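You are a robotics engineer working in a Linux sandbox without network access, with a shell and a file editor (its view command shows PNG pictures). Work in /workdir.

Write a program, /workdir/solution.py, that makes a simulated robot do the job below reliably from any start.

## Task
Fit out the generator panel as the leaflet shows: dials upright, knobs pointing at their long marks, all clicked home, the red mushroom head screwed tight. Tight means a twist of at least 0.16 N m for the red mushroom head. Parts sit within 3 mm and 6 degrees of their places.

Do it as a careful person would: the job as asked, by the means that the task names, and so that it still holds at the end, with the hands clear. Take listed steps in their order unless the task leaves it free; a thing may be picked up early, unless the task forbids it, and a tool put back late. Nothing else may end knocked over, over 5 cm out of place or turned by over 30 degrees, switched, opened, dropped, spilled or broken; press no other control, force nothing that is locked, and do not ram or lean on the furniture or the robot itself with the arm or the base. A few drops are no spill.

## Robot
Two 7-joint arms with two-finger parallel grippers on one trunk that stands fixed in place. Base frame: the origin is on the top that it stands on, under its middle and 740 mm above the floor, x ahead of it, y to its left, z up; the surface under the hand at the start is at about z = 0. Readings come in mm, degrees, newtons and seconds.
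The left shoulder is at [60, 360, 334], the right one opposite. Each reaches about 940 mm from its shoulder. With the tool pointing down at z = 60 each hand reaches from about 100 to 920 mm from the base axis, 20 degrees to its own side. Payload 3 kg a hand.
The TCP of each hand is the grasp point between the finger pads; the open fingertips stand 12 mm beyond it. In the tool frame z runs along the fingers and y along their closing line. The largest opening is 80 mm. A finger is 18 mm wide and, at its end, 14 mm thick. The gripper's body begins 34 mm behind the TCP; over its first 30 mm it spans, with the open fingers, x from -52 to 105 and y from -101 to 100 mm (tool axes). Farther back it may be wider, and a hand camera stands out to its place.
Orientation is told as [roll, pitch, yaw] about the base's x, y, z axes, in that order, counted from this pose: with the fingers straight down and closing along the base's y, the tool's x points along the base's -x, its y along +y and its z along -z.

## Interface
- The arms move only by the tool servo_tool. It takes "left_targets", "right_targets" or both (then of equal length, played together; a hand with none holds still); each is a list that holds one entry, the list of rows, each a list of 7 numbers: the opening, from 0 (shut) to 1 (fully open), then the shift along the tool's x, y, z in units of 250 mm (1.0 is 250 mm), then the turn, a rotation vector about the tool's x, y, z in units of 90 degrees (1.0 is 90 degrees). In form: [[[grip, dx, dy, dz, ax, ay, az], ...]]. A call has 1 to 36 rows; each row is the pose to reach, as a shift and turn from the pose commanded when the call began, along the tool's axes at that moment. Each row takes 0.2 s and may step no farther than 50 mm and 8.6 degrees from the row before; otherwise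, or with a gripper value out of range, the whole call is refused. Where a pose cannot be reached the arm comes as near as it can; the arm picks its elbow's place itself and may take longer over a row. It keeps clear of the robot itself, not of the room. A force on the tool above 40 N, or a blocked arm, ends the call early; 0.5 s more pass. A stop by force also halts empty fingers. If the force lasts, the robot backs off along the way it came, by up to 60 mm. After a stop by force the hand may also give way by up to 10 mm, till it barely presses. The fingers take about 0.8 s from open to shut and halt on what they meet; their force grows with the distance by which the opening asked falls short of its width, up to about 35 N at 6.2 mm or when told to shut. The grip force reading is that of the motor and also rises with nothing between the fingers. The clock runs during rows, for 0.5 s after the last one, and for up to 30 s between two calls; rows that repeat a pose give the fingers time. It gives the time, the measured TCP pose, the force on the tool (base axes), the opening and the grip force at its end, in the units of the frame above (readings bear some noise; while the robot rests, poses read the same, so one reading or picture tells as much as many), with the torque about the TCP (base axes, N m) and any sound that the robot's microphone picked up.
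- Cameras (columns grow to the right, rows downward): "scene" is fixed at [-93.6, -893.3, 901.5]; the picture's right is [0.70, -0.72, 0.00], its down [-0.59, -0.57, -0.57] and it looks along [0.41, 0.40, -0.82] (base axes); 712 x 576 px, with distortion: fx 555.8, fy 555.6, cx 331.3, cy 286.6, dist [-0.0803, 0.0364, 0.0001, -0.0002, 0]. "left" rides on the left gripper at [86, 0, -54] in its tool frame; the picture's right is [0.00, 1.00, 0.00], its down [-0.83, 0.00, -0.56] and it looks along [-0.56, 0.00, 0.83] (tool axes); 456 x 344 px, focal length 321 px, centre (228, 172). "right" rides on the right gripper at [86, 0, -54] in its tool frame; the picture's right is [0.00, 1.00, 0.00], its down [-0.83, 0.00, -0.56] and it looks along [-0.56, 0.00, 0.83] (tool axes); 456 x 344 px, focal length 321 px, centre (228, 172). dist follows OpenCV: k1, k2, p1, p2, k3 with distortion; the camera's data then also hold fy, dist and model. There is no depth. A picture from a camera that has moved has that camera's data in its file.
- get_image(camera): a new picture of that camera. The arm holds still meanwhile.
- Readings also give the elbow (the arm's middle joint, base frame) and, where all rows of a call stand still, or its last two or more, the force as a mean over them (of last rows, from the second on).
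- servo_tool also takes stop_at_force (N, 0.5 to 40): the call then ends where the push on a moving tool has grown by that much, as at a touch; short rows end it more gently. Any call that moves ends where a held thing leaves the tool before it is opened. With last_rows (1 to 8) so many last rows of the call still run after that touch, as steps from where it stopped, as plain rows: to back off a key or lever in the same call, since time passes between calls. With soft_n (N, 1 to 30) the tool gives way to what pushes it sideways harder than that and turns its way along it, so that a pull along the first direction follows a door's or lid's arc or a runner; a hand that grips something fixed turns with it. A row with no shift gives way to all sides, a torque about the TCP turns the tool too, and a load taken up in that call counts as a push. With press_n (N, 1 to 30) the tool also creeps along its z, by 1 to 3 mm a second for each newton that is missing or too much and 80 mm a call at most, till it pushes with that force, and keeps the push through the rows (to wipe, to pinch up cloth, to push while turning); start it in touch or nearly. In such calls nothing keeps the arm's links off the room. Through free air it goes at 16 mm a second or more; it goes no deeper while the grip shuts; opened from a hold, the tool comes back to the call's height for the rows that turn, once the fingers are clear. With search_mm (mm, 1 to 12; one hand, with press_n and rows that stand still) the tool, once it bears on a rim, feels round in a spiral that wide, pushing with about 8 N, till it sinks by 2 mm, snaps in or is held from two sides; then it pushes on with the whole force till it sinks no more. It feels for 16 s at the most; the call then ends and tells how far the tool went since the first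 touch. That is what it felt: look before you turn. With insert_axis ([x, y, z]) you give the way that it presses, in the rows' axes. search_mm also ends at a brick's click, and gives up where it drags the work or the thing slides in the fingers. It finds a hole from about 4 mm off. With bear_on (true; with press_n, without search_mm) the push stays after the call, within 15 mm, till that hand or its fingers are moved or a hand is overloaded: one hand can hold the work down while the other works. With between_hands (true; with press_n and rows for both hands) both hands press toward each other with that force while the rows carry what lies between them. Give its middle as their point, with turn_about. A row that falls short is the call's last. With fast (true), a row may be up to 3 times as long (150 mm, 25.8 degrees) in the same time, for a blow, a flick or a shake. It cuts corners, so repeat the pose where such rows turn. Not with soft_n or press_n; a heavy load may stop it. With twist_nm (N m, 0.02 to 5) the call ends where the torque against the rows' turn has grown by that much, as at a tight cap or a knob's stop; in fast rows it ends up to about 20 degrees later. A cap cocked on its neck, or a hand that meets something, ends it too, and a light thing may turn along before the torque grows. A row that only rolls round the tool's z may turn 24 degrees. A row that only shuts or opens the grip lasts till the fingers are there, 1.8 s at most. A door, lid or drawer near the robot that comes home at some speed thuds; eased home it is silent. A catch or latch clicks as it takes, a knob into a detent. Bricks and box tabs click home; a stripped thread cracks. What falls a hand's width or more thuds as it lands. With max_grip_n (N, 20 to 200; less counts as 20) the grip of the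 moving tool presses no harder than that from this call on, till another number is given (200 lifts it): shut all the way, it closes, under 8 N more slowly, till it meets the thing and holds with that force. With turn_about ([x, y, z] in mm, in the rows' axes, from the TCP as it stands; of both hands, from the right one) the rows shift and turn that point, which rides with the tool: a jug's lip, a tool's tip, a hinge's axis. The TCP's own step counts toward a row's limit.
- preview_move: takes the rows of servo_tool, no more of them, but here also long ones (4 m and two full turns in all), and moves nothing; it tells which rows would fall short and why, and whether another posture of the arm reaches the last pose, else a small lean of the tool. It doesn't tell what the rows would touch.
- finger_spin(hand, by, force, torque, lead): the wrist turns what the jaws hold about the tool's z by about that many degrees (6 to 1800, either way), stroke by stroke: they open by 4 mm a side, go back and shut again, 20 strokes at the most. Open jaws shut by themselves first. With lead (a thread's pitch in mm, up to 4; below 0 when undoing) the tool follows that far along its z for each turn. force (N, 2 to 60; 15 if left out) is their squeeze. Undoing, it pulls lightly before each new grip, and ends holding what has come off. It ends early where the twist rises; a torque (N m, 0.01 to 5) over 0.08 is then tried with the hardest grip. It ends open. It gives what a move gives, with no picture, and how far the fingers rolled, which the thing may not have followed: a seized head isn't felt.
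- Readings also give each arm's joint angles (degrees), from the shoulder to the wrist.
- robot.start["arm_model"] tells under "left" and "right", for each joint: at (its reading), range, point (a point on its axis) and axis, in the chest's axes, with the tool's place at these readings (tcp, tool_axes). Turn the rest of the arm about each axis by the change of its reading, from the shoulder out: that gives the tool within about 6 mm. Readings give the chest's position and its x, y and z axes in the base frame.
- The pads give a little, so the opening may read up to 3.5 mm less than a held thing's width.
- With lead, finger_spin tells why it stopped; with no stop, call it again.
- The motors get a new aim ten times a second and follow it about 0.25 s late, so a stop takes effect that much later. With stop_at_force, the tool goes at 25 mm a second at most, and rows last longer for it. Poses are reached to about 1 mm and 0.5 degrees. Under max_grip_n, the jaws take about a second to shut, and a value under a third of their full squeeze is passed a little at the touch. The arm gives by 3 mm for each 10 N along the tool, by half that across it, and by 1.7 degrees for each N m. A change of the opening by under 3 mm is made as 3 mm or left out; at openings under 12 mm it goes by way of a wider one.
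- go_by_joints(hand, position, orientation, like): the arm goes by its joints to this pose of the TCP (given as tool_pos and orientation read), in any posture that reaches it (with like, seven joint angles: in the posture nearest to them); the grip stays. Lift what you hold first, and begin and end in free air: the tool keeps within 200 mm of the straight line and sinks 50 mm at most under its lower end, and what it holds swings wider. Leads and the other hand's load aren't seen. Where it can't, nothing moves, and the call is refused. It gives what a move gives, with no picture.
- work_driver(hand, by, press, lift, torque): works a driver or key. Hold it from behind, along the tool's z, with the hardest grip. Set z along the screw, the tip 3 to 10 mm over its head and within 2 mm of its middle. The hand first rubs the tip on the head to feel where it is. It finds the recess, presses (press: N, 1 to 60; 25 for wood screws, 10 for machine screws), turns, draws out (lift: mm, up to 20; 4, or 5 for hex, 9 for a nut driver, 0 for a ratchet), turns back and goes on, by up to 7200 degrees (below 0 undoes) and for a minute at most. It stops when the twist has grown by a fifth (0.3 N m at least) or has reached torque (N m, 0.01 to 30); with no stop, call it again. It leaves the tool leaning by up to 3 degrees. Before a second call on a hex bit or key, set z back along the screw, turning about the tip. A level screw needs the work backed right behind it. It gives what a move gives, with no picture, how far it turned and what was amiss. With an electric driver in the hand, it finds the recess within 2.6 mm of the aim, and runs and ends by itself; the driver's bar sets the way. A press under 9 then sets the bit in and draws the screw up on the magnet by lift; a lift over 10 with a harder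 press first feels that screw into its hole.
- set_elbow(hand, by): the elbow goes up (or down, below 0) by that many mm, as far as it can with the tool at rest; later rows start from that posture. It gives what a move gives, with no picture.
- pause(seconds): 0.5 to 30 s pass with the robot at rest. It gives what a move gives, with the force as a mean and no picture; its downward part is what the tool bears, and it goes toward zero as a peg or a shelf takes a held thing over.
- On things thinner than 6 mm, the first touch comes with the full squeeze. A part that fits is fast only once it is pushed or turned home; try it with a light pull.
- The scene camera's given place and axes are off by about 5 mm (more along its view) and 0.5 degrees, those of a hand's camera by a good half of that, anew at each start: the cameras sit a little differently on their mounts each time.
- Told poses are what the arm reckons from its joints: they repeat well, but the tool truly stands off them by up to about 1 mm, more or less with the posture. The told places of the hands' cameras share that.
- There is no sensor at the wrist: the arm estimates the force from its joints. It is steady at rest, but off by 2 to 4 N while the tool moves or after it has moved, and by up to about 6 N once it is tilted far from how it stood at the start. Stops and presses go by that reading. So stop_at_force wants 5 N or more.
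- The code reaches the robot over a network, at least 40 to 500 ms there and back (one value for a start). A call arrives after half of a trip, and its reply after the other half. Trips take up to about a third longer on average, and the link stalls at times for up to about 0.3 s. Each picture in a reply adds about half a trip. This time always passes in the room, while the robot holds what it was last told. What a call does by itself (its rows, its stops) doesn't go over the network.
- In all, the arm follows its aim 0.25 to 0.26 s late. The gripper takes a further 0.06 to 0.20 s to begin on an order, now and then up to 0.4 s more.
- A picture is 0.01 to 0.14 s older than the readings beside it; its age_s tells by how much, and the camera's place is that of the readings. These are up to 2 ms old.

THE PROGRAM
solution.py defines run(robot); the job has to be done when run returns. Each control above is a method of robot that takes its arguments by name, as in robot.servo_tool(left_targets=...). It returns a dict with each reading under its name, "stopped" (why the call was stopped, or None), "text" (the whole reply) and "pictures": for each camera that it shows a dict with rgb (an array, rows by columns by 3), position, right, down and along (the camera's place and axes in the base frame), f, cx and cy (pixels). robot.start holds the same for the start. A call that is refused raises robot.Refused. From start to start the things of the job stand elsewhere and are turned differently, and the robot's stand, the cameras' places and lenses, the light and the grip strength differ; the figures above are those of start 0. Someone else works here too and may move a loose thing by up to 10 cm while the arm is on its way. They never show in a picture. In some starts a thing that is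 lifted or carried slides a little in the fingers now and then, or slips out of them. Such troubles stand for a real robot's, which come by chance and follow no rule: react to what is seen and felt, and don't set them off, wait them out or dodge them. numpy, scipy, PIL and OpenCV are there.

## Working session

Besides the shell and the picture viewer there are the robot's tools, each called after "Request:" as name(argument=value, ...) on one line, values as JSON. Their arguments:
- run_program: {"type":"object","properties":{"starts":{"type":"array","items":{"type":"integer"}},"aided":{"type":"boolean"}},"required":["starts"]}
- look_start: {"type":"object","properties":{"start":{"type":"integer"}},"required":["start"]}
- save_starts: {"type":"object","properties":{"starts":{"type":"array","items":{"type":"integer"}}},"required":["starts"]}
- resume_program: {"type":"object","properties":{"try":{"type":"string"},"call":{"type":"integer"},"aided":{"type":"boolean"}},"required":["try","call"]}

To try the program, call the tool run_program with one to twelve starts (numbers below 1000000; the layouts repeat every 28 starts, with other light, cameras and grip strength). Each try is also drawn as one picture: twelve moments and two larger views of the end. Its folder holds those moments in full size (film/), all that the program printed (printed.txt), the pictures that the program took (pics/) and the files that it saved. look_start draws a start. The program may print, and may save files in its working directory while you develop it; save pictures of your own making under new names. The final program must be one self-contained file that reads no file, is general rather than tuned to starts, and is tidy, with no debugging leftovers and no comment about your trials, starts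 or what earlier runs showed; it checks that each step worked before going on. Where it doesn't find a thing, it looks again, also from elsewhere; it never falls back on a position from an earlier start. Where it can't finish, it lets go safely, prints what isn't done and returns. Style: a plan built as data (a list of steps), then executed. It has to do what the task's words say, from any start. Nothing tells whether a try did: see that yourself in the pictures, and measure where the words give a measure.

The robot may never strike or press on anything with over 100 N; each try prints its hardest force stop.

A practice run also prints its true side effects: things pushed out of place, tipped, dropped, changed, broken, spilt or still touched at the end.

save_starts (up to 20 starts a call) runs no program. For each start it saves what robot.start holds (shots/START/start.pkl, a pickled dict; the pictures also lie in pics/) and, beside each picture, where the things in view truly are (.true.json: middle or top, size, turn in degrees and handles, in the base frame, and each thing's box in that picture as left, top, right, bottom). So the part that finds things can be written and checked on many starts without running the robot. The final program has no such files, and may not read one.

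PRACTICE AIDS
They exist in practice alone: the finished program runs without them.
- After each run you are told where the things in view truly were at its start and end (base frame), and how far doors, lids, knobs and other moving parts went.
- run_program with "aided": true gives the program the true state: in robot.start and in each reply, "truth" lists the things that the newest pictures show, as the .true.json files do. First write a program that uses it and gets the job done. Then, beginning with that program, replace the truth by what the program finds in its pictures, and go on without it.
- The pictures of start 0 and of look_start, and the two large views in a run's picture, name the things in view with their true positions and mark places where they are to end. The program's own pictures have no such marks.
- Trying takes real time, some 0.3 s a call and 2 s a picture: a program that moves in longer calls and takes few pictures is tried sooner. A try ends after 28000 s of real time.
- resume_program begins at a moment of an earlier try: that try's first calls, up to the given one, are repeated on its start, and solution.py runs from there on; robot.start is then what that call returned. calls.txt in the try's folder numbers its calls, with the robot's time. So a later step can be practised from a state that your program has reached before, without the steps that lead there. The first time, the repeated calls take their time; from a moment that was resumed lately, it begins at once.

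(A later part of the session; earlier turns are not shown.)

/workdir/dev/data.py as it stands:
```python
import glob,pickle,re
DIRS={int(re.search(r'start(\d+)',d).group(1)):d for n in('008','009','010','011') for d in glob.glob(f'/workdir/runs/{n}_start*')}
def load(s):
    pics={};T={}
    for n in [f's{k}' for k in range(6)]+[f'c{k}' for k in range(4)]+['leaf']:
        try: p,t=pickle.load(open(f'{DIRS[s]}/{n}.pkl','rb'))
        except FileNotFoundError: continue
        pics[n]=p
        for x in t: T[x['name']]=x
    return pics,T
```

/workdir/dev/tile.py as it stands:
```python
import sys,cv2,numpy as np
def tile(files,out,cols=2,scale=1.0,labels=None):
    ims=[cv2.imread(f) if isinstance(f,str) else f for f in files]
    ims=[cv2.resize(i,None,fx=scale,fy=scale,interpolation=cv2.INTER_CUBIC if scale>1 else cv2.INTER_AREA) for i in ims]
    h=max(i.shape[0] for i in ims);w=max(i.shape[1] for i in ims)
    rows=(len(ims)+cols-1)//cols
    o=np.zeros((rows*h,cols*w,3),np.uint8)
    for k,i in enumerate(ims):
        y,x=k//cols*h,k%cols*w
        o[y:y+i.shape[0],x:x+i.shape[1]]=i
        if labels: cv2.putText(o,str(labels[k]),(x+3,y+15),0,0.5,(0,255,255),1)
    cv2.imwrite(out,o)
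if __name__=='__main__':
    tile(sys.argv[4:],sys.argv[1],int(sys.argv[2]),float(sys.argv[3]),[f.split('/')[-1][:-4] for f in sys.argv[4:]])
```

```bash
cd /workdir; cat src/35_find.py
```

```text
# ---------------------------------------------------------------- finding the panel and the leaflet

def find_print(view, shape, poses, slack, step=2.5):
    """Finds a flat print in the planes of these poses, up to `slack` off each; gives its likeness and pose."""
    corners = np.vstack([outline for _, outline, _ in shape])[:, :2]
    low, high = corners.min(0), corners.max(0)
    pattern = np.zeros((high - low).astype(int), np.float32)
    for colour, outline, _ in shape:
        cv2.fillConvexPoly(pattern, np.round(outline[:, :2] - low).astype(np.int32)[:, ::-1],
                           float(PALETTE[CODE[colour], 1]))
    pattern = cv2.resize(pattern, None, fx=1 / step, fy=1 / step, interpolation=cv2.INTER_AREA)
    pad = (np.array(slack) / step).astype(int)
    xs, ys = (low[k] + step * (np.arange(-pad[k], pattern.shape[k] + pad[k]) + 0.5) for k in (0, 1))
    grid = np.stack(np.meshgrid(xs, ys, [0.0], indexing='ij'), -1)[:, :, 0]
    grey = cv2.GaussianBlur(view.image[..., 1], (0, 0), 0.8)
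    best = (-1.0, None)
    for pose in poses:
        pixels = view.project(pose(grid)).astype(np.float32)
        flat = cv2.remap(grey, pixels[..., 0], pixels[..., 1], cv2.INTER_LINEAR, borderValue=float(grey.mean()))
        _, likeness, _, (column, row) = cv2.minMaxLoc(cv2.matchTemplate(flat, pattern, cv2.TM_CCOEFF_NORMED))
        if likeness > best[0]:
            best = (likeness, Pose(pose([*(np.array([row, column]) - pad) * step, 0]), pose.R))
    return best


def find_panel(view):
    poses = [Pose.upright(330, -350, PANEL_HEIGHT, yaw) for yaw in np.arange(-30, 30.1, 1.5)]
    likeness, pose = find_print(view, PANEL_BOX[1:] + PANEL_PRINT, poses, (160, 350))
    return pose if likeness > 0.55 else None


def find_leaflet(view, panel):
    slope = Pose(np.zeros(3), turn('y', -LEAFLET_SLOPE))
    poses = [panel.at_height(0) * Pose.upright(x, 0, 0, yaw) * slope
             for x in range(105, 250, 5) for yaw in range(-16, 17, 2)]
    likeness, pose = find_print(view, LEAFLET_PRINT, poses, (5, 300), step=5)
    return pose if likeness > 0.45 else None


def panel_edges(view, shape, panel, reach, hidden):
    """The edges of the labels and the near rims of the holes; a far rim blends into the hole's wall."""
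    points, pixels, normals, sought = find_edges(view, shape, panel, reach, hidden)
    keep = (points[:, 2] > 0.1) | (((view.project(view.origin - 100 * UP) - pixels) * normals).sum(1) > 0)
    return points[keep], pixels[keep], normals[keep], sought - (~keep).sum()


def calibrate(views, hidden, panel, doubt):
    """The panel's pose and the camera's mount that agree best with several pictures, and the error left."""
    def posed(numbers):
        for view in views:
            view.remount(numbers[3:])
        return panel.nudged(np.r_[numbers[:2], 0, 0, 0, numbers[2]])

    def errors(numbers):
        pose = posed(numbers)
        return np.concatenate([edge_errors(view, pose, edges) for view, edges in zip(views, found)])

    spread = np.array([doubt, doubt, doubt / 7, 1, 1, 1.5, 0.1, 0.1, 0.1])
    numbers = np.zeros(9)
    for reach in (9, 7, 5, 3, 2):
        pose = posed(numbers)
        found = [panel_edges(view, PANEL_PRINT, pose, reach, mask) for view, mask in zip(views, hidden)]
        numbers = least_squares(lambda x: np.r_[errors(x), x / spread], numbers, loss='soft_l1', f_scale=0.4,
                                x_scale='jac', max_nfev=20).x
    return posed(numbers), numbers[3:], np.median(abs(errors(numbers)))


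def light_on_panel(view, panel):
    """The pixel value of a neutral grey that is as bright as the panel's top."""
    bare = view.project(panel([[x, y, 0] for x in (-45, -5, 15) for y in (-87, -29, 29, 87)]))
    return np.median(view.sample(bare[None, view.inside(bare)])[0], 0) / PALETTE[CODE['panel']]


# ---------------------------------------------------------------- finding the parts

@dataclass
class Sighting:
    part: Part
    pose: Pose
    evidence: float      # mm^2 of the picture that the part explains, weighted by how well
    seen: float = 0.0    # the share of the part that is in sight

    def convinces(self, strictness):
        return self.evidence > 0.06 * strictness * self.seen * self.part.kind.size ** 2


def disc(width):
    return cv2.getStructuringElement(cv2.MORPH_ELLIPSE, (int(width) | 1,) * 2)


class Search:
    """Looks for parts in one picture, given the colour codes that are expected there without them."""

    def __init__(self, view, expected):
        self.view = view
        self.gains = {}
        self.scale = view.picture['f'] / max(view.origin[2], 150)
        self.clutter = self.find_clutter(expected == CODE['table'])
        self.hidden = (expected == UNKNOWN) | self.clutter
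        table = (expected == CODE['table']) & ~self.clutter
        self.background = unlikeness(view.image, self.local_colour(table), 0.75, 1.08)
        self.bare = table & (self.background < 0.06)
        self.background[cv2.dilate(table.astype(np.uint8), disc(5)) == 0] = 1
        for code in set(np.unique(expected)) - {CODE['table'], UNKNOWN}:
            near = cv2.dilate((expected == code).astype(np.uint8), disc(5)) > 0
            self.background[near] = np.minimum(self.background, view.unlike(code))[near]

    def find_clutter(self, open_ground):
        """The pixels of things that are neither the table nor small enough to be a part."""
        image = self.view.image
        strange = (np.ptp(image, axis=2) > 0.1) & open_ground
        strange = cv2.morphologyEx(strange.astype(np.uint8), cv2.MORPH_OPEN, disc(3))
        solid = cv2.morphologyEx(strange, cv2.MORPH_CLOSE, disc(12 * self.scale))
        large = cv2.erode(solid, disc(65 * self.scale), borderValue=0)
        clutter = np.zeros_like(solid)
        for outline in cv2.findContours(solid, cv2.RETR_EXTERNAL, cv2.CHAIN_APPROX_SIMPLE)[0]:
            patch = cv2.drawContours(np.zeros_like(solid), [outline], 0, 1, -1)
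            if (patch & large).any():
                clutter |= patch
        return clutter > 0

    def local_colour(self, table):
        """The table's colour at each pixel, with what stands on it smoothed away."""
        small = cv2.resize(self.view.image, None, fx=0.25, fy=0.25, interpolation=cv2.INTER_AREA)
        shown = cv2.resize(table.astype(np.float32), small.shape[1::-1], interpolation=cv2.INTER_AREA) > 0.99
        shown &= (np.ptp(small, axis=2) < 0.1) & (small[..., 1] > 0.3)
        blur = cv2.GaussianBlur(np.dstack([small, shown]) * shown[..., None], (0, 0), 6 * self.scale)
        around = (blur[..., :3] + 1e-5 * PALETTE[CODE['table']]) / (blur[..., 3:] + 1e-5)
        filled = np.clip(np.where(shown[..., None], small, around) * 160, 0, 255).astype(np.uint8)
        return cv2.resize(cv2.medianBlur(filled, int(22 * self.scale) | 1).astype(np.float32) / 160, self.view.size)

    def gain(self, code):
        """How much better a colour explains each pixel than the background does."""
        if code not in self.gains:
            self.gains[code] = np.where(self.hidden, np.float32(0), self.background - self.view.unlike(code))
        return self.gains[code]

    def rule_out(self, things):
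        """Hides what these (shape, pose) pairs explain from all further searches."""
        self.hidden = self.hidden | cover(self.view, things, int(3 * self.scale))
        self.gains = {}

    def hints(self, part, colours, z, most):
        """The places at the level z where the picture shows a patch of these colours, about the part's size."""
        size = int(part.kind.size * 0.8 * self.view.picture['f'] / (self.view.origin[2] - z)) | 1
        gain = np.maximum(np.max([self.gain(CODE[colour]) for colour in colours], 0), 0)
        patch = cv2.GaussianBlur(gain, (0, 0), size / 3.5) - cv2.blur(gain, (3 * size, 3 * size))
        rows, columns = np.nonzero((patch > 0.015) & (patch == cv2.dilate(patch, np.ones((size, size), np.uint8))))
        order = np.argsort(-patch[rows, columns])[:most]
        return self.view.cast(np.c_[columns, rows][order], z)

    def match(self, part, pose, slack):
        """Slides the part, posed so, by up to `slack` mm to where it explains the picture best."""
        view = self.view
        middle = pose([0, 0, part.kind.height / 2])
        scale = view.picture['f'] / np.linalg.norm(middle - view.origin)
        pad, rim = int(slack * scale) + 1, int(3 * scale) + 1
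        pixels = view.project(pose(np.vstack([np.vstack(piece[1:]) for piece in part.shape])))
        corner = np.floor(pixels.min(0)).astype(int) - rim
        size = np.ceil(pixels.max(0)).astype(int) + rim + 1 - corner
        if not view.inside(view.project(middle)) or size.max() > 300:
            return Sighting(part, pose, 0.0)
        codes = paint(np.zeros(size[::-1], np.uint8), view, part.shape, pose, corner=corner)
        around = cv2.dilate(codes, np.ones((2 * rim + 1,) * 2, np.uint8)) > 0

        def window(image, margin):
            shift = np.float32([[1, 0, margin - corner[0]], [0, 1, margin - corner[1]]])
            return cv2.warpAffine(image, shift, tuple(map(int, size + 2 * margin)), flags=cv2.INTER_NEAREST)

        total, own = 0, window(self.gain(CODE[part.colour]), pad)
        for code in np.unique(codes[around]):
            gain = window(self.gain(code), pad) if code else np.float32(0)
            gain = gain - np.maximum(own - np.maximum(gain, 0), 0)
            total = total + cv2.matchTemplate(gain, ((codes == code) & around).astype(np.float32), cv2.TM_CCORR)
        _, best, _, place = cv2.minMaxLoc(total)
        moved = view.cast(view.project(middle) + place - pad, middle[2])
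        seen = window((~self.hidden).astype(np.uint8), 0)[codes > 0].mean()
        return Sighting(part, pose.shifted(moved - middle), best / scale ** 2, seen)

    def standing(self, part, z=0.0):
        """Sightings of a part that stands upright at the level z."""
        kind = part.kind
        colours = ('dial',) if kind is METER else (part.colour,)
        sightings = []
        for x, y, _ in self.hints(part, colours, z + kind.height, most=6):
            yaws = np.arange(0, kind.symmetry, 15) if kind.square else [0]
            best = max((self.match(part, Pose.upright(x, y, z, yaw), 12) for yaw in yaws), key=evidence_of)
            if best.evidence > 0.02 * kind.size ** 2:
                yaws = np.arange(0, 360, 10) if kind is KNOB else best.pose.yaw + np.array([-5, 0, 5]) * kind.square
                best = max((self.match(part, Pose.upright(*best.pose.p, yaw), 2) for yaw in set(yaws)), key=evidence_of)
                sightings.append(self.refined(best))
        return sightings

    def refined(self, sighting):
        """The sighting after a fit of its edges; the fewer of them are found, the less it counts."""
        def posed(numbers):
            return sighting.pose.nudged(np.r_[numbers[:2], 0, 0, 0, numbers[2]])

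        spread = (3, 3, 8 if sighting.part.kind.symmetry else 0.01)
        numbers, share = fit(self.view, sighting.part.shape, posed, spread, self.hidden, reaches=(2, 1.5))
        if sighting.part.kind is METER:
            share *= self.rim_likeness(sighting.part, posed(numbers))
        return Sighting(sighting.part, posed(numbers), sighting.evidence * share, sighting.seen)

    def rim_likeness(self, part, pose):
        """Meters differ by the shade of their rims, which is judged against their dials."""
        rim, dial = (np.median(self.view.sample(self.view.project(pose(points))[None])[..., 1]) for points in (
            np.vstack([oblong(44, width, 40.5) for width in (10, 30)] + [oblong(width, 44, 40.5) for width in (10, 30)]),
            np.vstack([oblong(length, width, 41, x=5) for length in (4, 24) for width in (12, 32)])))
        shade = PALETTE[CODE[part.colour], 1] / PALETTE[CODE['dial'], 1]
        return np.exp(-((rim / max(dial, 0.1) - shade) / 0.2) ** 2)


def evidence_of(sighting):
    return sighting.evidence


def weighed(sighting, searches):
    """The sighting with the evidence of all the pictures that show its place."""
    matches = [search.match(sighting.part, sighting.pose, 2) for search in searches]
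    matches = [search.refined(match) for search, match in zip(searches, matches) if match.seen > 0.6]
    return Sighting(sighting.part, sighting.pose, np.mean([match.evidence for match in matches] or [0]), sighting.seen)


def share_out(sightings):
    """Gives each part its best sighting, and each place to the part that explains it best."""
    chosen = []
    for sighting in sorted(sightings, key=evidence_of, reverse=True):
        clash = any(other.part is sighting.part or np.linalg.norm(other.pose.p - sighting.pose.p)
                    < (other.part.kind.size + sighting.part.kind.size) * 0.5 for other in chosen)
        if not clash:
            chosen.append(sighting)
    return chosen
```

```bash
cd /workdir; cat src/40_reach.py src/50_arm.py
```

```text
# ---------------------------------------------------------------- the robot's shape and reach

TOOL_DOWN = np.diag([-1.0, 1.0, -1.0])
FULL_OPENING = 80.0
HOVER = 160.0            # the height at which the hands travel
APPROACH = 55.0          # the last stretch to a grasp, which is straight down
CAMERA = Pose(np.array([86.0, 0, -54]), turn('y', -34.2))     # in the tool's axes, looking along its z


def tool_pose(position, yaw, lean, roll=0.0):
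    """With no yaw the camera is on the robot's side of the hand; a lean then points the fingers at the robot."""
    return Pose(np.array(position, float), turn('ZXY', (yaw, roll, lean)) @ TOOL_DOWN)


def block(x, y, z):
    return [('body', *(oblong(x[1] - x[0], y[1] - y[0], level, np.mean(x), np.mean(y)) for level in z))]


def fingers(opening):
    """The fingers' shape, in the tool's axes."""
    return sum((block((-half, half), sorted([side * opening / 2, side * (opening / 2 + thick)]), z)
                for side in (-1, 1) for half, thick, z in ((9, 14, (-6, 12)), (10, 20, (-14, -6)), (11, 27, (-34, -14)))),
               [])


HAND = (block((-17, 17), (-102, 102), (-100, -34)) + block((-21, 21), (-65, 65), (-100, -34))
        + block((-28, 28), (-45, 45), (-100, -60)) + block((-52, -20), (-17, 17), (-80, -44))
        + block((86, 102), (-13, 13), (-82, -47)) + block((76, 109), (-13, 13), (-73, -56))
        + block((28, 76), (-4, 4), (-95, -70)) + block((-42, 42), (-42, 42), (-170, -107)))


def skin(shape, gap=6.0):
    """Points all over the sides and the ends of a shape's pieces."""
    points = []
    for _, low, high in shape:
        corners = np.vstack([low, high])
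        ticks = [np.linspace(a, b, int(np.ceil((b - a) / gap)) + 1) for a, b in zip(corners.min(0), corners.max(0))]
        grid = np.stack(np.meshgrid(*ticks), -1).reshape(-1, 3)
        points.append(grid[(np.isclose(grid, corners.min(0)) | np.isclose(grid, corners.max(0))).any(1)])
    return np.vstack(points)


HAND_SKIN = skin(HAND)


class Chain:
    """An arm's kinematics, for many postures at once."""

    def __init__(self, start, side):
        model = start['arm_model'][side]
        chest = Pose(np.array(start['chest position'], float), np.array(start['chest axes'], float).T)
        self.at, (self.low, self.high) = np.array(model['at']), np.array(model['range']).T
        self.points, axes = chest(model['point']), model['axis'] @ chest.R.T
        self.axes = axes / np.linalg.norm(axes, axis=1, keepdims=True)
        self.tool = Pose(chest(model['tcp']), Rotation.from_matrix(chest.R @ np.transpose(model['tool_axes'])).as_matrix())
        self.base = self.points[0] * [1, 1, 0]
        self.way = np.sign(self.axes[0, 2])

    def forward(self, joints):
        """The tool's positions and axes, and a point and the axis of every joint."""
        R, shift, points, axes = np.tile(np.eye(3), (len(joints), 1, 1)), 0, [], []
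        for point, axis, change in zip(self.points, self.axes, (joints - self.at).T):
            points.append(R @ point + shift)
            axes.append(R @ axis)
            R = R @ Rotation.from_rotvec(change[:, None] * axis, degrees=True).as_matrix()
            shift = points[-1] - R @ point
        return R @ self.tool.p + shift, R @ self.tool.R, np.stack(points, 1), np.stack(axes, 1)

    def bearing(self, positions):
        return np.degrees(np.arctan2(*(positions - self.base)[..., 1::-1].T))

    def above(self, positions):
        """Where the hand hovers over these positions: near its base it has to draw back as it rises."""
        outward = (positions - self.base) * [1, 1, 0]
        distance = np.linalg.norm(outward, axis=-1, keepdims=True)
        raised = positions + UP * np.maximum(HOVER - positions[..., 2:], 0)
        return raised + outward / distance * 0.4 * np.maximum(260 - distance, 0)

    def inverse(self, positions, R, joints=None):
        """Joints that reach these poses with the elbow up, and how many degrees they leave to the nearest limit."""
        if joints is None:
            bearing, yaw = self.bearing(positions), np.degrees(np.arctan2(-R[:, 0, 1], R[:, 1, 1]))
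            joints = np.tile([0.0, 0, 0, 140, 0, 50, 0], (len(R), 1))
            joints[:, 0], joints[:, 6] = self.way * bearing, self.way * (bearing - yaw)
        joints, free = joints.copy(), [0, 1, 3, 4, 5, 6]
        for _ in range(20):
            tool, axes_now, points, axes = self.forward(joints)
            miss = np.c_[positions - tool, 200 * Rotation.from_matrix(R @ axes_now.transpose(0, 2, 1)).as_rotvec()]
            J = np.concatenate([np.cross(axes, tool[:, None] - points), 200 * axes], 2)[:, free]
            step = np.degrees(np.linalg.solve(J @ J.transpose(0, 2, 1) + 25 * np.eye(6), J @ miss[..., None])[..., 0])
            joints[:, free] += step * np.minimum(1, 25 / (abs(step).max(1, keepdims=True) + 1e-9))
        middle = (self.low + self.high) / 2
        joints = wrapped(joints - middle) + middle
        room = np.minimum(joints - self.low, self.high - joints).min(1)
        return joints, np.where(np.linalg.norm(miss, axis=1) < 0.5, room, -1)


# ---------------------------------------------------------------- what stands in the way

class Ground:
    """How high things stand over each cell of the table."""
    CELL = 2.0
    CORNER = np.array([-200.0, -950.0])
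    CELLS = (500, 750)
    MARGINS = ((3, 4.0), (6, 1.0), (9, 0.0))     # a gap in mm, and the cost of having no wider one

    def __init__(self, things, clutter):
        self.height = clutter * np.float32(30)
        for shape, pose in things:
            for _, low, high in shape:
                corners = pose(np.vstack([low, high]))
                hull = cv2.convexHull(self.cells(corners)[:, ::-1].astype(np.int32))
                left, top, width, length = cv2.boundingRect(hull)
                window = self.height[top:top + length, left:left + width]
                piece = cv2.fillConvexPoly(np.zeros_like(window), hull - (left, top), float(corners[:, 2].max()))
                np.maximum(window, piece, out=window)
        self.grown = {}

    @classmethod
    def cells(cls, points):
        return np.clip(np.round((points[..., :2] - cls.CORNER) / cls.CELL).astype(int), 0, np.subtract(cls.CELLS, 1))

    @classmethod
    def middles(cls):
        return np.dstack([np.indices(cls.CELLS).transpose(1, 2, 0) * cls.CELL + cls.CORNER, np.zeros(cls.CELLS)])

    def gap(self, points, margin):
        """How far points are above whatever stands within `margin` of them."""
        if margin not in self.grown:
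            self.grown[margin] = cv2.dilate(self.height, disc(2 * margin / self.CELL + 1))
        cells = self.cells(points)
        return points[..., 2] - self.grown[margin][cells[..., 0], cells[..., 1]]

    def hand_cost(self, positions, R, opening):
        """What it costs that the hand, posed so, comes close to things; infinite where it comes too close."""
        cost, clear = np.full(len(R), np.inf), np.arange(len(R))
        tips = skin(fingers(opening), 4.0)
        for margin, price in self.MARGINS:
            for points, least in ((HAND_SKIN[::9], margin * 0.8), (tips, 1), (HAND_SKIN, margin * 0.8)):
                placed = positions[clear, None] + points @ R[clear].transpose(0, 2, 1)
                clear = clear[self.gap(placed, margin).min(1) > least]
            cost[clear] = price
        return cost

    def arm_clear(self, chain, joints):
        """Whether the forearm and the wrist keep off things."""
        points = chain.forward(joints)[2]
        links = [points[:, 3] + share * (points[:, 4] - points[:, 3]) for share in (0.6, 0.7, 0.8, 0.9, 1)]
        return self.gap(np.stack(links + [points[:, 6] * 0.5 + points[:, 4] * 0.5], 1), 58).min(1) > 58


def reach_costs(chain, ground, poses, opening):
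    """What each pose costs an arm that comes down to it from above; infinite where it cannot."""
    positions, R = np.array([pose.p for pose in poses]), np.array([pose.R for pose in poses])
    cost = np.concatenate([ground.hand_cost(positions[k:k + 500], R[k:k + 500], opening) for k in range(0, len(R), 500)])
    clear = np.isfinite(cost)
    if clear.any():
        positions, R = positions[clear], R[clear]
        hover = chain.above(positions)
        joints, room = chain.inverse(positions, R)
        fine, twist = ground.arm_clear(chain, joints), abs(joints[:, 4])
        for level in (positions + UP * np.clip(HOVER - positions[:, 2:], 0, APPROACH), hover):
            joints, more_room = chain.inverse(level, R, joints)
            room, twist = np.minimum(room, more_room), np.maximum(twist, abs(joints[:, 4]))
        cost[clear] += np.where(fine & (room > 1), (twist / 40) ** 2 + 4 / np.maximum(room, 1), np.inf)
    return cost


# ---------------------------------------------------------------- moving an arm

class Trouble(Exception):
    """Something did not go as planned."""


class Arm:
    """One arm with its hand and camera. `readings` holds the robot's latest reply, which the arms share."""

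    def __init__(self, robot, side, readings):
        self.robot, self.side, self.readings = robot, side, readings
        self.chain = Chain(robot.start, side)
        self.asked = min(self.opening, FULL_OPENING)
        self.mount, self.white, self.calibrated = np.zeros(6), 160.0, False
        self.part, self.held = None, None     # what the hand holds, and its pose in the tool's axes
        self.failures = []                    # tool poses that the arm did not get to

    @property
    def pose(self):
        R = turn('xyz', self.readings[self.side + '_orientation']) @ TOOL_DOWN
        return Pose(np.array(self.readings[self.side + '_tool_pos'], float), R)

    @property
    def opening(self):
        return self.readings[self.side + '_gripper_width']

    @property
    def joints(self):
        return np.array(self.readings[self.side + '_joint angles'], float)

    def call(self, control, **arguments):
        try:
            reply = getattr(self.robot, control)(**arguments)
        except self.robot.Refused as refusal:
            raise Trouble(f'{control} was refused: {refusal}') from None
        self.readings.update(reply)
        return reply

    def rows(self, pose, step):
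        change = self.pose.inverse() * pose
        rotation = Rotation.from_matrix(change.R).as_rotvec(degrees=True)
        count = int(np.clip(np.ceil(max(np.linalg.norm(change.p) / step, np.linalg.norm(rotation) / 6)), 1, 34))
        return [[float(number) for number in (self.asked / FULL_OPENING, *change.p * share / 250, *rotation * share / 90)]
                for share in np.arange(1, count + 1) / count]

    def move(self, pose, step=25.0, rest=1, **options):
        """Moves the tool along a straight line, `step` mm a row."""
        rows = self.rows(pose, step)
        return self.call('servo_tool', **{self.side + '_targets': [rows + rows[-1:] * rest]}, **options)

    def off(self, pose):
        """How far the tool is from a pose, in mm and degrees."""
        return np.linalg.norm(self.pose.p - pose.p), angle_of(self.pose.R.T @ pose.R)

    def arrive(self, pose, **options):
        """Moves through what should be free air."""
        reply = self.move(pose, **options)
        distance, angle = self.off(pose)
        if reply['stopped'] or distance > 4 or angle > 3:
            raise Trouble(f'the {self.side} hand stopped {distance:.0f} mm short: {reply["stopped"]}')

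    def settle(self, pose):
        """Takes out the last tenths of a millimetre."""
        for _ in range(3):
            distance, angle = self.off(pose)
            if distance > 0.25 or angle > 0.3:
                self.move(pose)

    def can_reach(self, pose):
        return 'every row is in reach' in self.call('preview_move', **{self.side + '_targets': [self.rows(pose, 25)]})['text']

    def costs(self, ground, poses, opening):
        """What each of these tool poses costs, dearer near those where the arm has failed."""
        cost = reach_costs(self.chain, ground, poses, opening)
        for failure in self.failures:
            near = np.linalg.norm([pose.p - failure.p for pose in poses], axis=1) < 20
            turned = Rotation.from_matrix([failure.R.T @ pose.R for pose in poses]).magnitude()
            cost += 12 * near * np.exp(-(np.degrees(turned) / 15) ** 2)
        return cost

    def joints_for(self, pose):
        joints, room = self.chain.inverse(pose.p[None], pose.R[None])
        if room[0] < 0:
            raise Trouble(f'the {self.side} arm cannot reach {pose.p.round()}')
        return joints[0]

    def swing(self, pose):
        """Goes to a pose by the joints, which keeps the arm in the posture that was planned."""
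        reply = self.call('go_by_joints', hand=self.side, position=pose.p.tolist(), like=self.joints_for(pose).tolist(),
                          orientation=Rotation.from_matrix(pose.R @ TOOL_DOWN).as_euler('xyz', degrees=True).tolist())
        distance, angle = self.off(pose)
        if reply['stopped'] or distance > 6 or angle > 4:
            raise Trouble(f'the {self.side} arm stopped {distance:.0f} mm short: {reply["stopped"]}')

    def rise(self):
        """Straight up from among the things, then on to the travelling height."""
        if self.pose.p[2] < HOVER - 10:
            hover = Pose(self.chain.above(self.pose.p), self.pose.R)
            self.move(self.pose.shifted(UP * min(APPROACH, HOVER - self.pose.p[2])), step=14, rest=0)
            self.move(hover, rest=0)

    def set_opening(self, opening):
        if abs(opening - self.asked) > 1:
            self.asked = min(opening, FULL_OPENING)
            self.move(self.pose, rest=0)

    def holds(self, part):
        return -4 < self.opening - part.kind.width < 4

    def look(self):
        return View(self.call('get_image', camera=self.side)['pictures'][self.side], self.mount, self.white)
```

```bash
cd /workdir; cat src/55_scene.py
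```

```text
# ---------------------------------------------------------------- what is known of the table

ARM_FOOT = stack(circle, 'body', (180, 0), (130, 140), (130, 400))
ARM_KEEP_OUT = stack(circle, 'body', (200, 0), (200, 146)) + stack(circle, 'body', (130, 146), (130, 420))
MAST = stack(circle, 'body', (130, 0), (130, 900))
LEAFLET_STAND = sum((block((x, 200), (-213, 213), (0, min(266, (x + 5) * 1.73))) for x in range(-3, 156, 4)), [])


class Scene:
    def __init__(self, parts, arms):
        self.parts, self.arms = parts, arms
        self.panel = self.leaflet = None
        self.bare = np.zeros(Ground.CELLS, bool)        # seen as bare table
        self.clutter = np.zeros(Ground.CELLS, bool)     # seen under something that is not part of the job
        self.table = []                                 # points that are sure to be on the table

    def home(self, part, panel=None):
        """The pose in which a part is to end."""
        return (panel or self.panel) * Pose.upright(*part.place, part.kind.home)

    def loose(self):
        held = [arm.part for arm in self.arms]
        return [part for part in self.parts if not part.mounted and part not in held]

    def placed(self, parts):
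        return [(part.shape, part.pose) for part in parts if part.pose is not None]

    def on_panel(self, without=None):
        """The stud, the shafts and what has been mounted, but for the place of one part."""
        posts = [(SHAFT if part.kind is KNOB else STUD, self.panel * Pose.upright(*part.place)) for part in self.parts
                 if part.kind in (KNOB, COLLAR) and (without is None or part.place != without.place)]
        return posts + self.placed(part for part in self.parts if part.mounted and part is not without)

    def ground(self, without=None, ignoring=()):
        """What the hands have to keep clear of while they handle one part."""
        things = [(ARM_KEEP_OUT, Pose.upright(*arm.chain.base)) for arm in self.arms] + [(MAST, Pose.upright(0, 0))]
        if self.panel is not None:
            things += [(PANEL_BOX + PANEL_LUGS, self.panel)] + self.on_panel(without)
        if self.leaflet is not None:
            things.append((LEAFLET_STAND, Pose.upright(*self.leaflet.p, self.leaflet.yaw)))
        things += self.placed(part for part in self.loose() if part is not without and part not in ignoring)
        return Ground(things, self.clutter & ~self.bare)

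    def in_the_way(self, view, arm):
        """The pixels where the hand, its load, or what stands on the panel may hide the panel's top."""
        things = [(fingers(arm.opening), arm.pose)] + self.on_panel()
        return cover(view, things + ([(arm.part.shape, arm.pose * arm.held)] if arm.part else []), 5)

    def search(self, view, arm):
        """Prepares a search for the loose parts in a picture."""
        expected = paint(np.zeros(view.size[::-1], np.uint8), view, PANEL_LUGS, self.panel, UNKNOWN)
        paint(expected, view, PANEL_BOX, self.panel)
        paint(expected, view, PANEL_BOX[1:], self.panel, UNKNOWN)
        others = [(ARM_FOOT[:1], Pose.upright(*each.chain.base)) for each in self.arms]
        others += [(stack(circle, 'body', (130, 0), (130, 120)), Pose.upright(0, 0)), (LEAFLET_SHEET, self.leaflet)]
        expected[cover(view, others, 3) | self.in_the_way(view, arm)] = UNKNOWN
        return Search(view, expected)

    def chart(self, search):
        """Notes where a picture shows bare table, and where clutter."""
        pixels = search.view.project(Ground.middles()).astype(np.float32)
        for cells, shown in ((self.bare, search.bare), (self.clutter, search.clutter)):
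            cells |= cv2.remap(shown.astype(np.uint8), pixels[..., 0], pixels[..., 1], cv2.INTER_NEAREST) > 0

    def review(self, search):
        """Brings the loose parts' poses up to date from one picture; gives the parts that it shows."""
        known = [search.refined(search.match(part, part.pose, 5)) for part in self.loose() if part.pose is not None]
        known = [sighting for sighting in known if sighting.seen > 0.6 and sighting.convinces(0.5)]
        search.rule_out((sighting.part.shape, sighting.pose) for sighting in known)
        others = [part for part in self.loose() if part not in [sighting.part for sighting in known]]
        moved = [sighting for part in others for sighting in search.standing(part)
                 if sighting.seen > 0.9 and sighting.convinces(1.2)]
        shown = known + share_out(moved)
        for sighting in shown:
            if sighting.seen > 0.8:
                sighting.part.pose = sighting.pose
        return [sighting.part for sighting in shown]

    def free_spots(self, part, count):
        """Bare places on the table, well clear of everything, where the right arm grasps at ease."""
        hull = cv2.convexHull(Ground.cells(np.array(self.table))[:, ::-1].astype(np.int32))
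        free = (cv2.fillConvexPoly(np.zeros(Ground.CELLS, np.uint8), hull, 1) > 0) & (self.ground(part).height == 0)
        room = cv2.distanceTransform(free.astype(np.uint8), cv2.DIST_L2, 5) * Ground.CELL - part.kind.size / 2
        seen = cv2.blur(self.bare.astype(np.float32), (25, 25))
        middles = Ground.middles()
        distance = np.linalg.norm(middles - self.arms[0].chain.base, axis=2)
        room[np.linalg.norm(middles - part.pose.p, axis=2) < 70] = 0
        merit = np.where((room > 15) & (seen > 0.8), np.minimum(room, 80) - 0.5 * abs(distance - 380), -np.inf)
        spots = []
        while len(spots) < count and np.isfinite(merit.max()):
            spots.append(middles[np.unravel_index(merit.argmax(), merit.shape)])
            merit[np.linalg.norm(middles - spots[-1], axis=2) < 60] = -np.inf
        return spots


# ---------------------------------------------------------------- choosing grasps

YAW_STEP = 7.5
YAWS = np.arange(0, 360, YAW_STEP)
LEANS = np.arange(-25.0, 60.1, 5)
RELAY_COST = {'right': 9.0, 'left': 11.0}


@dataclass(frozen=True)
class Manner:
    """How a grasp departs from the plain one. The part comes into line with the fingers as they shut."""
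    roll: float = 0.0
    skew: float = 0.0
    lift: float = 0.0

    @property
    def cost(self):
        return abs(self.roll) / 5 + abs(self.skew) / 8 + abs(self.lift) / 3

    def opening(self, kind):
        return kind.width * (1 + np.sin(np.radians(abs(self.skew)))) + 9 + abs(self.roll) / 4

    def suits(self, kind):
        tip = kind.finger_tips[0] + self.lift + kind.width / 2 * np.sin(np.radians(abs(self.roll)))
        return tip <= kind.finger_tips[1] and (kind.square or not self.skew)


PLAIN = Manner()
MANNERS = sorted((Manner(roll, skew, lift) for roll in (0, 8, -8, 14, -14) for skew in (0, 15, -15)
                  for lift in (0, -2, 3)), key=lambda manner: manner.cost)


@dataclass
class Grasp:
    cost: float
    arm: Arm = None
    tool: Pose = None        # in the part's axes, before the fingers shut
    held: Pose = None        # the part in the tool's axes, once they have
    opening: float = 0.0
    direct: bool = False     # whether the part goes on to the panel in this grasp


def tool_on(kind, yaw, lean, manner=PLAIN):
    """The tool's pose in the axes of an upright part."""
    lowest = 12 * np.cos(np.radians(lean)) + 9 * abs(np.sin(np.radians(lean)))
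    return tool_pose([0, 0, kind.finger_tips[0] + lowest + manner.lift], yaw + manner.skew, lean, manner.roll)


@lru_cache(maxsize=None)
def tools_on(kind, manner, any_yaw):
    usable = np.flatnonzero((YAWS % 90 == 0) | any_yaw)
    return usable, [tool_on(kind, YAWS[k], lean, manner) for k in usable for lean in LEANS]


def grasp_costs(arm, ground, kind, pose, manner=PLAIN, any_yaw=False):
    """The costs of all grasps of an upright part at this pose, by yaw and lean."""
    usable, tools = tools_on(kind, manner, any_yaw or not kind.square)
    cost = np.full((len(YAWS), len(LEANS)), np.inf)
    cost[usable] = arm.costs(ground, [pose * tool for tool in tools], manner.opening(kind)).reshape(len(usable), -1)
    return cost


def alike(kind):
    """The turns about its axis that leave a part looking the same."""
    return np.arange(0, 360, kind.symmetry or YAW_STEP)


def mounting_costs(scene, ground, part):
    """What it costs to mount a part with each grasp, turned as suits that grasp best."""
    least, best, most = part.kind.leans
    cost = grasp_costs(scene.arms[0], ground, part.kind, scene.home(part))
    cost = np.min([np.roll(cost, int(round(yaw / YAW_STEP)), 0) for yaw in alike(part.kind)], 0)
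    return cost + np.where((LEANS >= least) & (LEANS <= most), ((LEANS - best) / 12) ** 2, np.inf)


def awkwardness(scene, part, spot, yaws):
    """How ill a part, set down at a spot with these yaws, stands for the right arm to mount it from there."""
    chain, home = scene.arms[0].chain, scene.home(part)
    ideal = home.yaw + chain.bearing(spot) - chain.bearing(home.p)
    return np.minimum((wrapped(yaws - ideal, 90 if part.kind.square else part.kind.symmetry or 1) / 25) ** 2, 8)


def relay_costs(scene, ground, arm, part):
    """What it costs an arm to set a part down in a better place with each grasp."""
    cost = np.full((len(YAWS), len(LEANS)), np.inf)
    for spot in scene.free_spots(part, 3):
        there = grasp_costs(arm, ground, part.kind, Pose.upright(*spot), any_yaw=True)
        for k, extra in enumerate(awkwardness(scene, part, spot, YAWS)):
            cost = np.minimum(cost, np.roll(there, -k, 0) + extra)
    return cost + RELAY_COST[arm.side] + (LEANS / 35) ** 2


def choose_grasp(scene, part, ignoring=(), direct=True):
    """The cheapest grasp by which a part gets on to the panel, or else to a place from which it can."""
    ground, kind = scene.ground(part, ignoring), part.kind
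    best = Grasp(np.inf)

    def cheapest(arm, manner, onward, is_direct):
        if best.cost <= onward.min() + manner.cost or not manner.suits(kind):
            return best
        cost = grasp_costs(arm, ground, kind, part.pose, manner) + onward + manner.cost
        k, j = np.unravel_index(cost.argmin(), cost.shape)
        held = tool_on(kind, YAWS[k], LEANS[j], Manner(lift=manner.lift)).inverse()
        found = Grasp(cost[k, j], arm, tool_on(kind, YAWS[k], LEANS[j], manner), held, manner.opening(kind), is_direct)
        return found if found.cost < best.cost else best

    if direct:
        best = cheapest(scene.arms[0], PLAIN, mounting_costs(scene, ground, part), True)
    for arm in scene.arms:
        if best.cost > RELAY_COST[arm.side]:
            onward = relay_costs(scene, ground, arm, part)
            for manner in MANNERS:
                best = cheapest(arm, manner, onward, False)
    return best
```

```bash
cd /workdir; cat dev/vis.py dev/t5.py dev/p3.py; ls runs | tail -5; ls dev
```

```text
import pickle,numpy as np,cv2
import sol
from sol import *
from tile import tile
np.set_printoptions(precision=2,suppress=True,linewidth=160)
CAL=pickle.load(open('/workdir/dev/cal0.pkl','rb'))
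def shape_of(name,d=None):
    c=[w for w in name.split() if w in COLOURS and w!='panel' and w!='pointer'][0]
    f={'meter':meter,'lamp':lamp,'pushbutton':button,'knob':knob,'collar':collar,'head':mushroom}[name.split()[-1]]
    if f is knob and c=='blue': c='navy'
    return f(c) if d is None else f(c,d)
def tpose(x): return Pose.upright(x['centre'][0],x['centre'][1],x['foot_top_z'][0],x['yaw']+90)
def overlay(view,shape,pose,half=None,k=4,hidden=None,gamma=.7):
    px=view.project(pose(np.vstack([np.vstack(s[1:]) for s in shape])));mid=(px.max(0)+px.min(0))/2
    half=half or int((px.max(0)-px.min(0)).max()/2+10);k=k if k>0 else -k/(2*half)
    M=np.array([[k,0,-(mid[0]-half)*k],[0,k,-(mid[1]-half)*k]],float)
    im=cv2.warpAffine(view.picture['rgb'][...,::-1],M,(int(2*half*k),)*2,flags=cv2.INTER_CUBIC)
    im=(255*(im/255.)**gamma).astype(np.uint8)
    e=find_edges(view,shape,pose,1.5,hidden)
    for u in view.project(pose(e[0]))*k+M[:,2]: cv2.circle(im,tuple(u.round().astype(int)),1,(255,0,255),-1)
    return im
def loadpk(run,n):
    x=pickle.load(open(f'/workdir/runs/{run}/{n}.pkl','rb'));return x[0],{t['name']:t for t in x[1]},x[2:]
TN={'black meter':'black panel meter','grey meter':'grey panel meter','white meter':'white panel meter','yellow collar':'yellow stop collar','red mushroom head':'red mushroom head','black knob':'black pointer knob','blue knob':'blue pointer knob'}
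for c in('white','yellow','green','blue','red'): TN[c+' lamp']=c+' pilot lamp'
for c in('green','red','black'): TN[c+' button']='square '+c+' pushbutton'
def fmask(v):
    m=np.zeros((344,456),bool);m[250:,:110]=1;m[250:,346:]=1;return m
from vis import *
from data import load
import sys,time
C1=pickle.load(open('cal1.pkl','rb'))
def fingers(w):
    return [('body',oblong(20,b-a,z0,0,s*(w/2+(a+b)/2)),oblong(20,b-a,z1,0,s*(w/2+(a+b)/2))) for s in(-1,1) for a,b,z0,z1 in((0,15,-6,12),(0,21,-14,-6),(0,28,-30,-14))]
LUGS=[('chrome',oblong(24,22,-50,0,y),oblong(24,22,-44,0,y)) for y in(-160,160)]
def toolpose(pic):
    A=np.array([pic[k] for k in('right','down','along')]);CAX=np.array([[0,1,0],[-.8267,0,-.5627],[-.5627,0,.8267]])
    R=A.T@CAX;return Pose(np.array(pic['position'])-R@[86,0,-54],R)
def expected(v,P,L):
    c=np.zeros((344,456),np.uint8)
    paint(c,v,LUGS,P,UNKNOWN)
    paint(c,v,PANEL_BOX+PANEL_PRINT,P);paint(c,v,STUD,P*Pose.upright(*STUD_PLACE))
    paint(c,v,PANEL_BOX[1:],P,UNKNOWN)
    c[cover(v,[(LEAFLET_SHEET,L),(fingers(80),toolpose(v.picture)),(stack(circle,'body',(175,0),(130,140)),Pose.upright(55,-360)),(stack(circle,'body',(130,0),(130,140)),Pose.upright(0,0))],3)]=UNKNOWN
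    return c
def setup(s):
    pics,T=load(s);p,R,m,white=C1[s];P=Pose(p,R)
    L=Pose.upright(*T['leaflet']['centre'][:2],0,T['leaflet']['yaw']+90)*Pose.upright(-96.5,0)*Pose(np.zeros(3),turn('y',-60))
    return pics,T,P,L,m,white
if __name__=='__main__':
  for s in map(int,sys.argv[1:]):
    pics,T,P,L,m,white=setup(s);parts=leaflet_steps();S=[];t=time.time();SE=[]
    for k in range(6):
        v=View(pics[f's{k}'],m,white);se=Search(v,expected(v,P,L));SE.append(se)
        for part in parts: S+=se.standing(part)
    S=[weighed(x,SE) for x in S]
    ch=share_out(S);msg=[];mar=[]
    for part in parts:
        c=[x for x in ch if x.part is part];t0=T.get(TN[part.name])
        if not c: msg.append('%s MISSING'%part.name);continue
        c=c[0]
        if t0 is None: msg.append('%s notruth %s'%(part.name,c.pose.p));continue
        d=np.linalg.norm(c.pose.p[:2]-t0['centre'][:2]);dy=wrapped(c.pose.yaw-t0['yaw']-90,part.kind.symmetry) if part.kind.symmetry else 0
        if d>4 or abs(dy)>12: msg.append('%s d%.0f y%.0f e%.0f at %s'%(part.name,d,dy,c.evidence,c.pose.p[:2].round()))
        riv=[x for x in S if x.part is not part and np.linalg.norm(x.pose.p-c.pose.p)<15]
        if riv: r=max(riv,key=evidence_of);mar.append((round(r.evidence/c.evidence,2),part.name,'as',r.part.name))
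        riv=[x for x in S if x.part is part and all(np.linalg.norm(x.pose.p-o.pose.p)>(o.part.kind.size+part.kind.size)/2 for o in ch)]
        if riv: r=max(riv,key=evidence_of);mar.append((round(r.evidence/c.evidence,2),part.name,'at',r.pose.p[:2].round()))
    w=min(ch,key=lambda x:x.evidence/x.part.kind.size**2)
    print(s,'%.1fs'%(time.time()-t),'min %.2f'%(w.evidence/w.part.kind.size**2),w.part.name,msg,[' '.join(map(str,x)) for x in sorted(mar,key=lambda x:-x[0])[:3]])
from t5 import *
class Rob:
    def __init__(s,st): s.start=st
def scene_of(s):
    pics,T,P,L,m,white=setup(s);st=pickle.load(open(f'../shots/{s}/start.pkl','rb'))
    rd=dict(st);arms=[Arm(Rob(st),k,rd) for k in('right','left')];sc=Scene(leaflet_steps(),arms)
    sc.panel=Pose.upright(330,round((P.p[1]+50)/100)*100-50,50);sc.leaflet=L;a=arms[0]
    for k in range(6):
        v=View(pics[f's{k}'],m,white);tp=toolpose(v.picture);rd['right_tool_pos']=tp.p;rd['right_orientation']=Rotation.from_matrix(tp.R@TOOL_DOWN).as_euler('xyz',degrees=True)
        sc.chart(sc.search(v,a))
    for p in sc.parts: p.pose=tpose(T[TN[p.name]])
    sc.table=[p.pose.p for p in sc.parts]+[a.chain.base for a in arms]+list(sc.panel(PANEL_BOX[0][1]))
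    return sc
def desc(pose):
    y,r,l=Rotation.from_matrix(pose.R@TOOL_DOWN).as_euler('ZXY',degrees=True);return 'y%.0f l%.0f r%.0f z%.0f'%(y,l,r,pose.p[2])
if __name__=='__main__':
  ims=[]
  for s in map(int,sys.argv[1:]):
    sc=scene_of(s);t=time.time();msg=[]
    g=sc.ground();im=np.dstack([sc.bare*90,np.minimum(g.height*4,255),(sc.clutter&~sc.bare)*200]).astype(np.uint8)
    for x in sc.free_spots(sc.parts[0],4): cv2.circle(im,tuple(map(int,Ground.cells(x)[::-1])),5,(255,255,255),-1)
    cv2.imwrite(f'/tmp/map{s}.png',im[::-1,::-1][70:420,120:])
    for p in sc.parts:
        g=choose_grasp(sc,p)
        if g.arm is None:
            for o in sc.loose():
                if o is not p and np.linalg.norm(o.pose.p-p.pose.p)<110 and choose_grasp(sc,p,[o]).arm: g=choose_grasp(sc,p,[o]);msg.append('[after %s]'%o.name);break
        c,arm,G,d=g.cost,g.arm,g.tool,g.direct
        if not d or c>7: msg.append('   %s (%.0f,%.0f) %.1f %s %s %s'%(p.name,*p.pose.p[:2],c,arm and arm.side,G and desc(p.pose*G),'direct' if d else ''))
        p.pose=sc.home(p);p.mounted=True
    print(s,'%.0fs'%(time.time()-t),*msg,flush=True)
014_start25
015_start25
016_start25
017_start25
018_start25
base.py
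cal0.pkl
cal0.py
cal1.pkl
cam.py
col.py
data.py
dims.py
exp.py
h1.py
kin.py
kinc.py
layouts.pkl
p1.py
p2.py
p3.py
plot.py
sol.py
stats.py
t1.py
t10.py
t2.py
t3.py
t4.py
t5.py
t6.py
t7.py
t8.py
t9.py
tile.py
vis.py
wire.py
```

```bash
cd /workdir; cat dev/exp.py; cat solution.py | tail -70; cat dev/tile.py
```

```text
def say(r):
    t=r['text']
    keep=[l for l in t.split('\n') if not any(l.startswith(k) for k in('left_','right_','chest','t:','right joints','left joints'))]
    print('   TEXT:',' | '.join(keep)[:600])
def tr(a,name,tag=None):
    r=a.robot.get_image(camera=a.side)
    if tag: pickle.dump((r['pictures'][a.side],r.get('truth'),a.p,a.R),open(tag+'.pkl','wb'))
    for x in r['truth']:
        if x['name']==name: print('   TRUTH',x['centre'],'yaw',x['yaw'],'tilt',x['tilt'],x['foot_top_z'])
def park(robot):
    L=Arm(robot,'left');L.go([L.p[0],L.p[1],480],quiet=True);L.go([450,250,480],quiet=True)
def low(lean): return 12*np.cos(np.radians(lean))+9*np.sin(np.radians(lean))
def jump(a,p,R,q3=0):
    K=Kin(a.robot.start,a.side);az=np.degrees(np.arctan2(p[1]+360,p[0]-60))
    q,e=K.ik(np.array([p],float),R[None],[az,0,q3,150,0,40,az-to_rpy(R)[2]])
    t=time.time();t0=a.r['t']
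    a.take(a.robot.go_by_joints(hand=a.side,position=[float(x) for x in p],orientation=[float(x) for x in to_rpy(R)],like=[float(x) for x in q[0]]))
    a.log('jump %s like %s sim %.1f real %.1f'%(np.round(p),np.round(q[0]).astype(int),a.r['t']-t0,time.time()-t))
        return r
    def look(s, name=None):
        r = s.robot.get_image(camera=s.side)
        pic=r['pictures'][s.side]
        if name: pickle.dump((pic,r.get('truth'),s.p,s.R),open(name+'.pkl','wb'))
        return pic
CAM=np.array([86,0,-54.0]); CAX=np.array([[0,1,0],[-.8267,0,-.5627],[-.5627,0,.8267]])
def view_pose(target, dist, pitch, yaw, roll=0):
    R=rpy(roll,pitch,yaw)
    c=np.array(target,float)-dist*(R@CAX[2])
    return c-R@CAM, R
class Kin:
    def __init__(s,start,side):
        m=start['arm_model'][side]
        C=np.array(start['chest axes'],float);o=np.array(start['chest position'],float)
        s.at=np.array(m['at']);s.lo,s.hi=np.array(m['range']).T
        s.point=o+np.array(m['point'])@C;s.axis=np.array(m['axis'])@C
        s.axis/=np.linalg.norm(s.axis,axis=1)[:,None]
        s.tcp=o+np.array(m['tcp'])@C;s.R=Rot.from_matrix((np.array(m['tool_axes'])@C).T).as_matrix()
    def fk(s,q):
        q=np.atleast_2d(q);n=len(q);R=np.tile(np.eye(3),(n,1,1));t=np.zeros((n,3));P=[];A=[]
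        for i in range(7):
            P.append(R@s.point[i]+t);A.append(R@s.axis[i])
            Q=Rot.from_rotvec(np.radians(q[:,i]-s.at[i])[:,None]*s.axis[i]).as_matrix()
            R=R@Q;t=P[-1]-R@s.point[i]
        return R@s.tcp+t,R@s.R,np.stack(P,1),np.stack(A,1)
    def ik(s,p,R,q0,free=(0,1,3,4,5,6),it=40,clip=False):
        q=np.array(np.broadcast_to(q0,(len(p),7)),float);free=list(free)
        for k in range(it):
            t,M,P,A=s.fk(q)
            e=np.c_[p-t,200*Rot.from_matrix(R@M.transpose(0,2,1)).as_rotvec()]
            J=np.concatenate([np.cross(A,t[:,None]-P),200*A],2)[:,free].transpose(0,2,1)
            d=np.degrees((J.transpose(0,2,1)@np.linalg.solve(J@J.transpose(0,2,1)+25*np.eye(6),e[...,None]))[...,0])
            q[:,free]+=d*np.minimum(1,25/(abs(d).max(1,keepdims=True)+1e-9))
            if clip: q=np.clip(q,s.lo+1,s.hi-1)
        return q,np.linalg.norm(e,axis=1)
def say(r):
    t=r['text']
    keep=[l for l in t.split('\n') if not any(l.startswith(k) for k in('left_','right_','chest','t:','right joints','left joints'))]
    print('   TEXT:',' | '.join(keep)[:600])
def tr(a,name,tag=None):
    r=a.robot.get_image(camera=a.side)
    if tag: pickle.dump((r['pictures'][a.side],r.get('truth'),a.p,a.R),open(tag+'.pkl','wb'))
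    for x in r['truth']:
        if x['name']==name: print('   TRUTH',x['centre'],'yaw',x['yaw'],'tilt',x['tilt'],x['foot_top_z'])
def park(robot):
    L=Arm(robot,'left');L.go([L.p[0],L.p[1],480],quiet=True);L.go([450,250,480],quiet=True)
def low(lean): return 12*np.cos(np.radians(lean))+9*np.sin(np.radians(lean))
def jump(a,p,R,q3=0):
    K=Kin(a.robot.start,a.side);az=np.degrees(np.arctan2(p[1]+360,p[0]-60))
    q,e=K.ik(np.array([p],float),R[None],[az,0,q3,150,0,40,az-to_rpy(R)[2]])
    t=time.time();t0=a.r['t']
    a.take(a.robot.go_by_joints(hand=a.side,position=[float(x) for x in p],orientation=[float(x) for x in to_rpy(R)],like=[float(x) for x in q[0]]))
    a.log('jump %s like %s sim %.1f real %.1f'%(np.round(p),np.round(q[0]).astype(int),a.r['t']-t0,time.time()-t))
def run(robot):
    park(robot)
    a=Arm(robot,'right')
    jump(a,[350,-350,220],rpy(0,20,0))
    for tag,c in(('lamp',(345,-614,19)),('btn',(371,-563,19)),('meter',(296,-45,21)),('knob',(295,-114,10)),('mush',(366,-134,13)),('col',(451,-124,5)),('stud',(390,-462,62)),('shaft',(268,-466,56))):
        az=np.degrees(np.arctan2(c[1]+360,c[0]-60))
        for k,(d,pitch,dy) in enumerate(((170,28,0),(170,8,25),(185,-12,-20),(230,-28,10))):
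            if tag=='shaft': pitch=(34,28,22,15)[k]
            p,R=view_pose(c,d,pitch,az+dy)
            try:
                if k==0: jump(a,[*p[:2],190],R)
                rows=a.rows(p,R)
                if 'every row' not in robot.preview_move(right_targets=[rows])['text']: print('skip',tag,k);continue
                a.go(p,R,hold=1,quiet=True);a.look(tag+str(k))
            except robot.Refused as e: print('refused',tag,k)
        a.go([*a.p[:2],190],quiet=True)
import sys,cv2,numpy as np
def tile(files,out,cols=2,scale=1.0,labels=None):
    ims=[cv2.imread(f) if isinstance(f,str) else f for f in files]
    ims=[cv2.resize(i,None,fx=scale,fy=scale,interpolation=cv2.INTER_CUBIC if scale>1 else cv2.INTER_AREA) for i in ims]
    h=max(i.shape[0] for i in ims);w=max(i.shape[1] for i in ims)
    rows=(len(ims)+cols-1)//cols
    o=np.zeros((rows*h,cols*w,3),np.uint8)
    for k,i in enumerate(ims):
        y,x=k//cols*h,k%cols*w
        o[y:y+i.shape[0],x:x+i.shape[1]]=i
        if labels: cv2.putText(o,str(labels[k]),(x+3,y+15),0,0.5,(0,255,255),1)
    cv2.imwrite(out,o)
if __name__=='__main__':
    tile(sys.argv[4:],sys.argv[1],int(sys.argv[2]),float(sys.argv[3]),[f.split('/')[-1][:-4] for f in sys.argv[4:]])
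```

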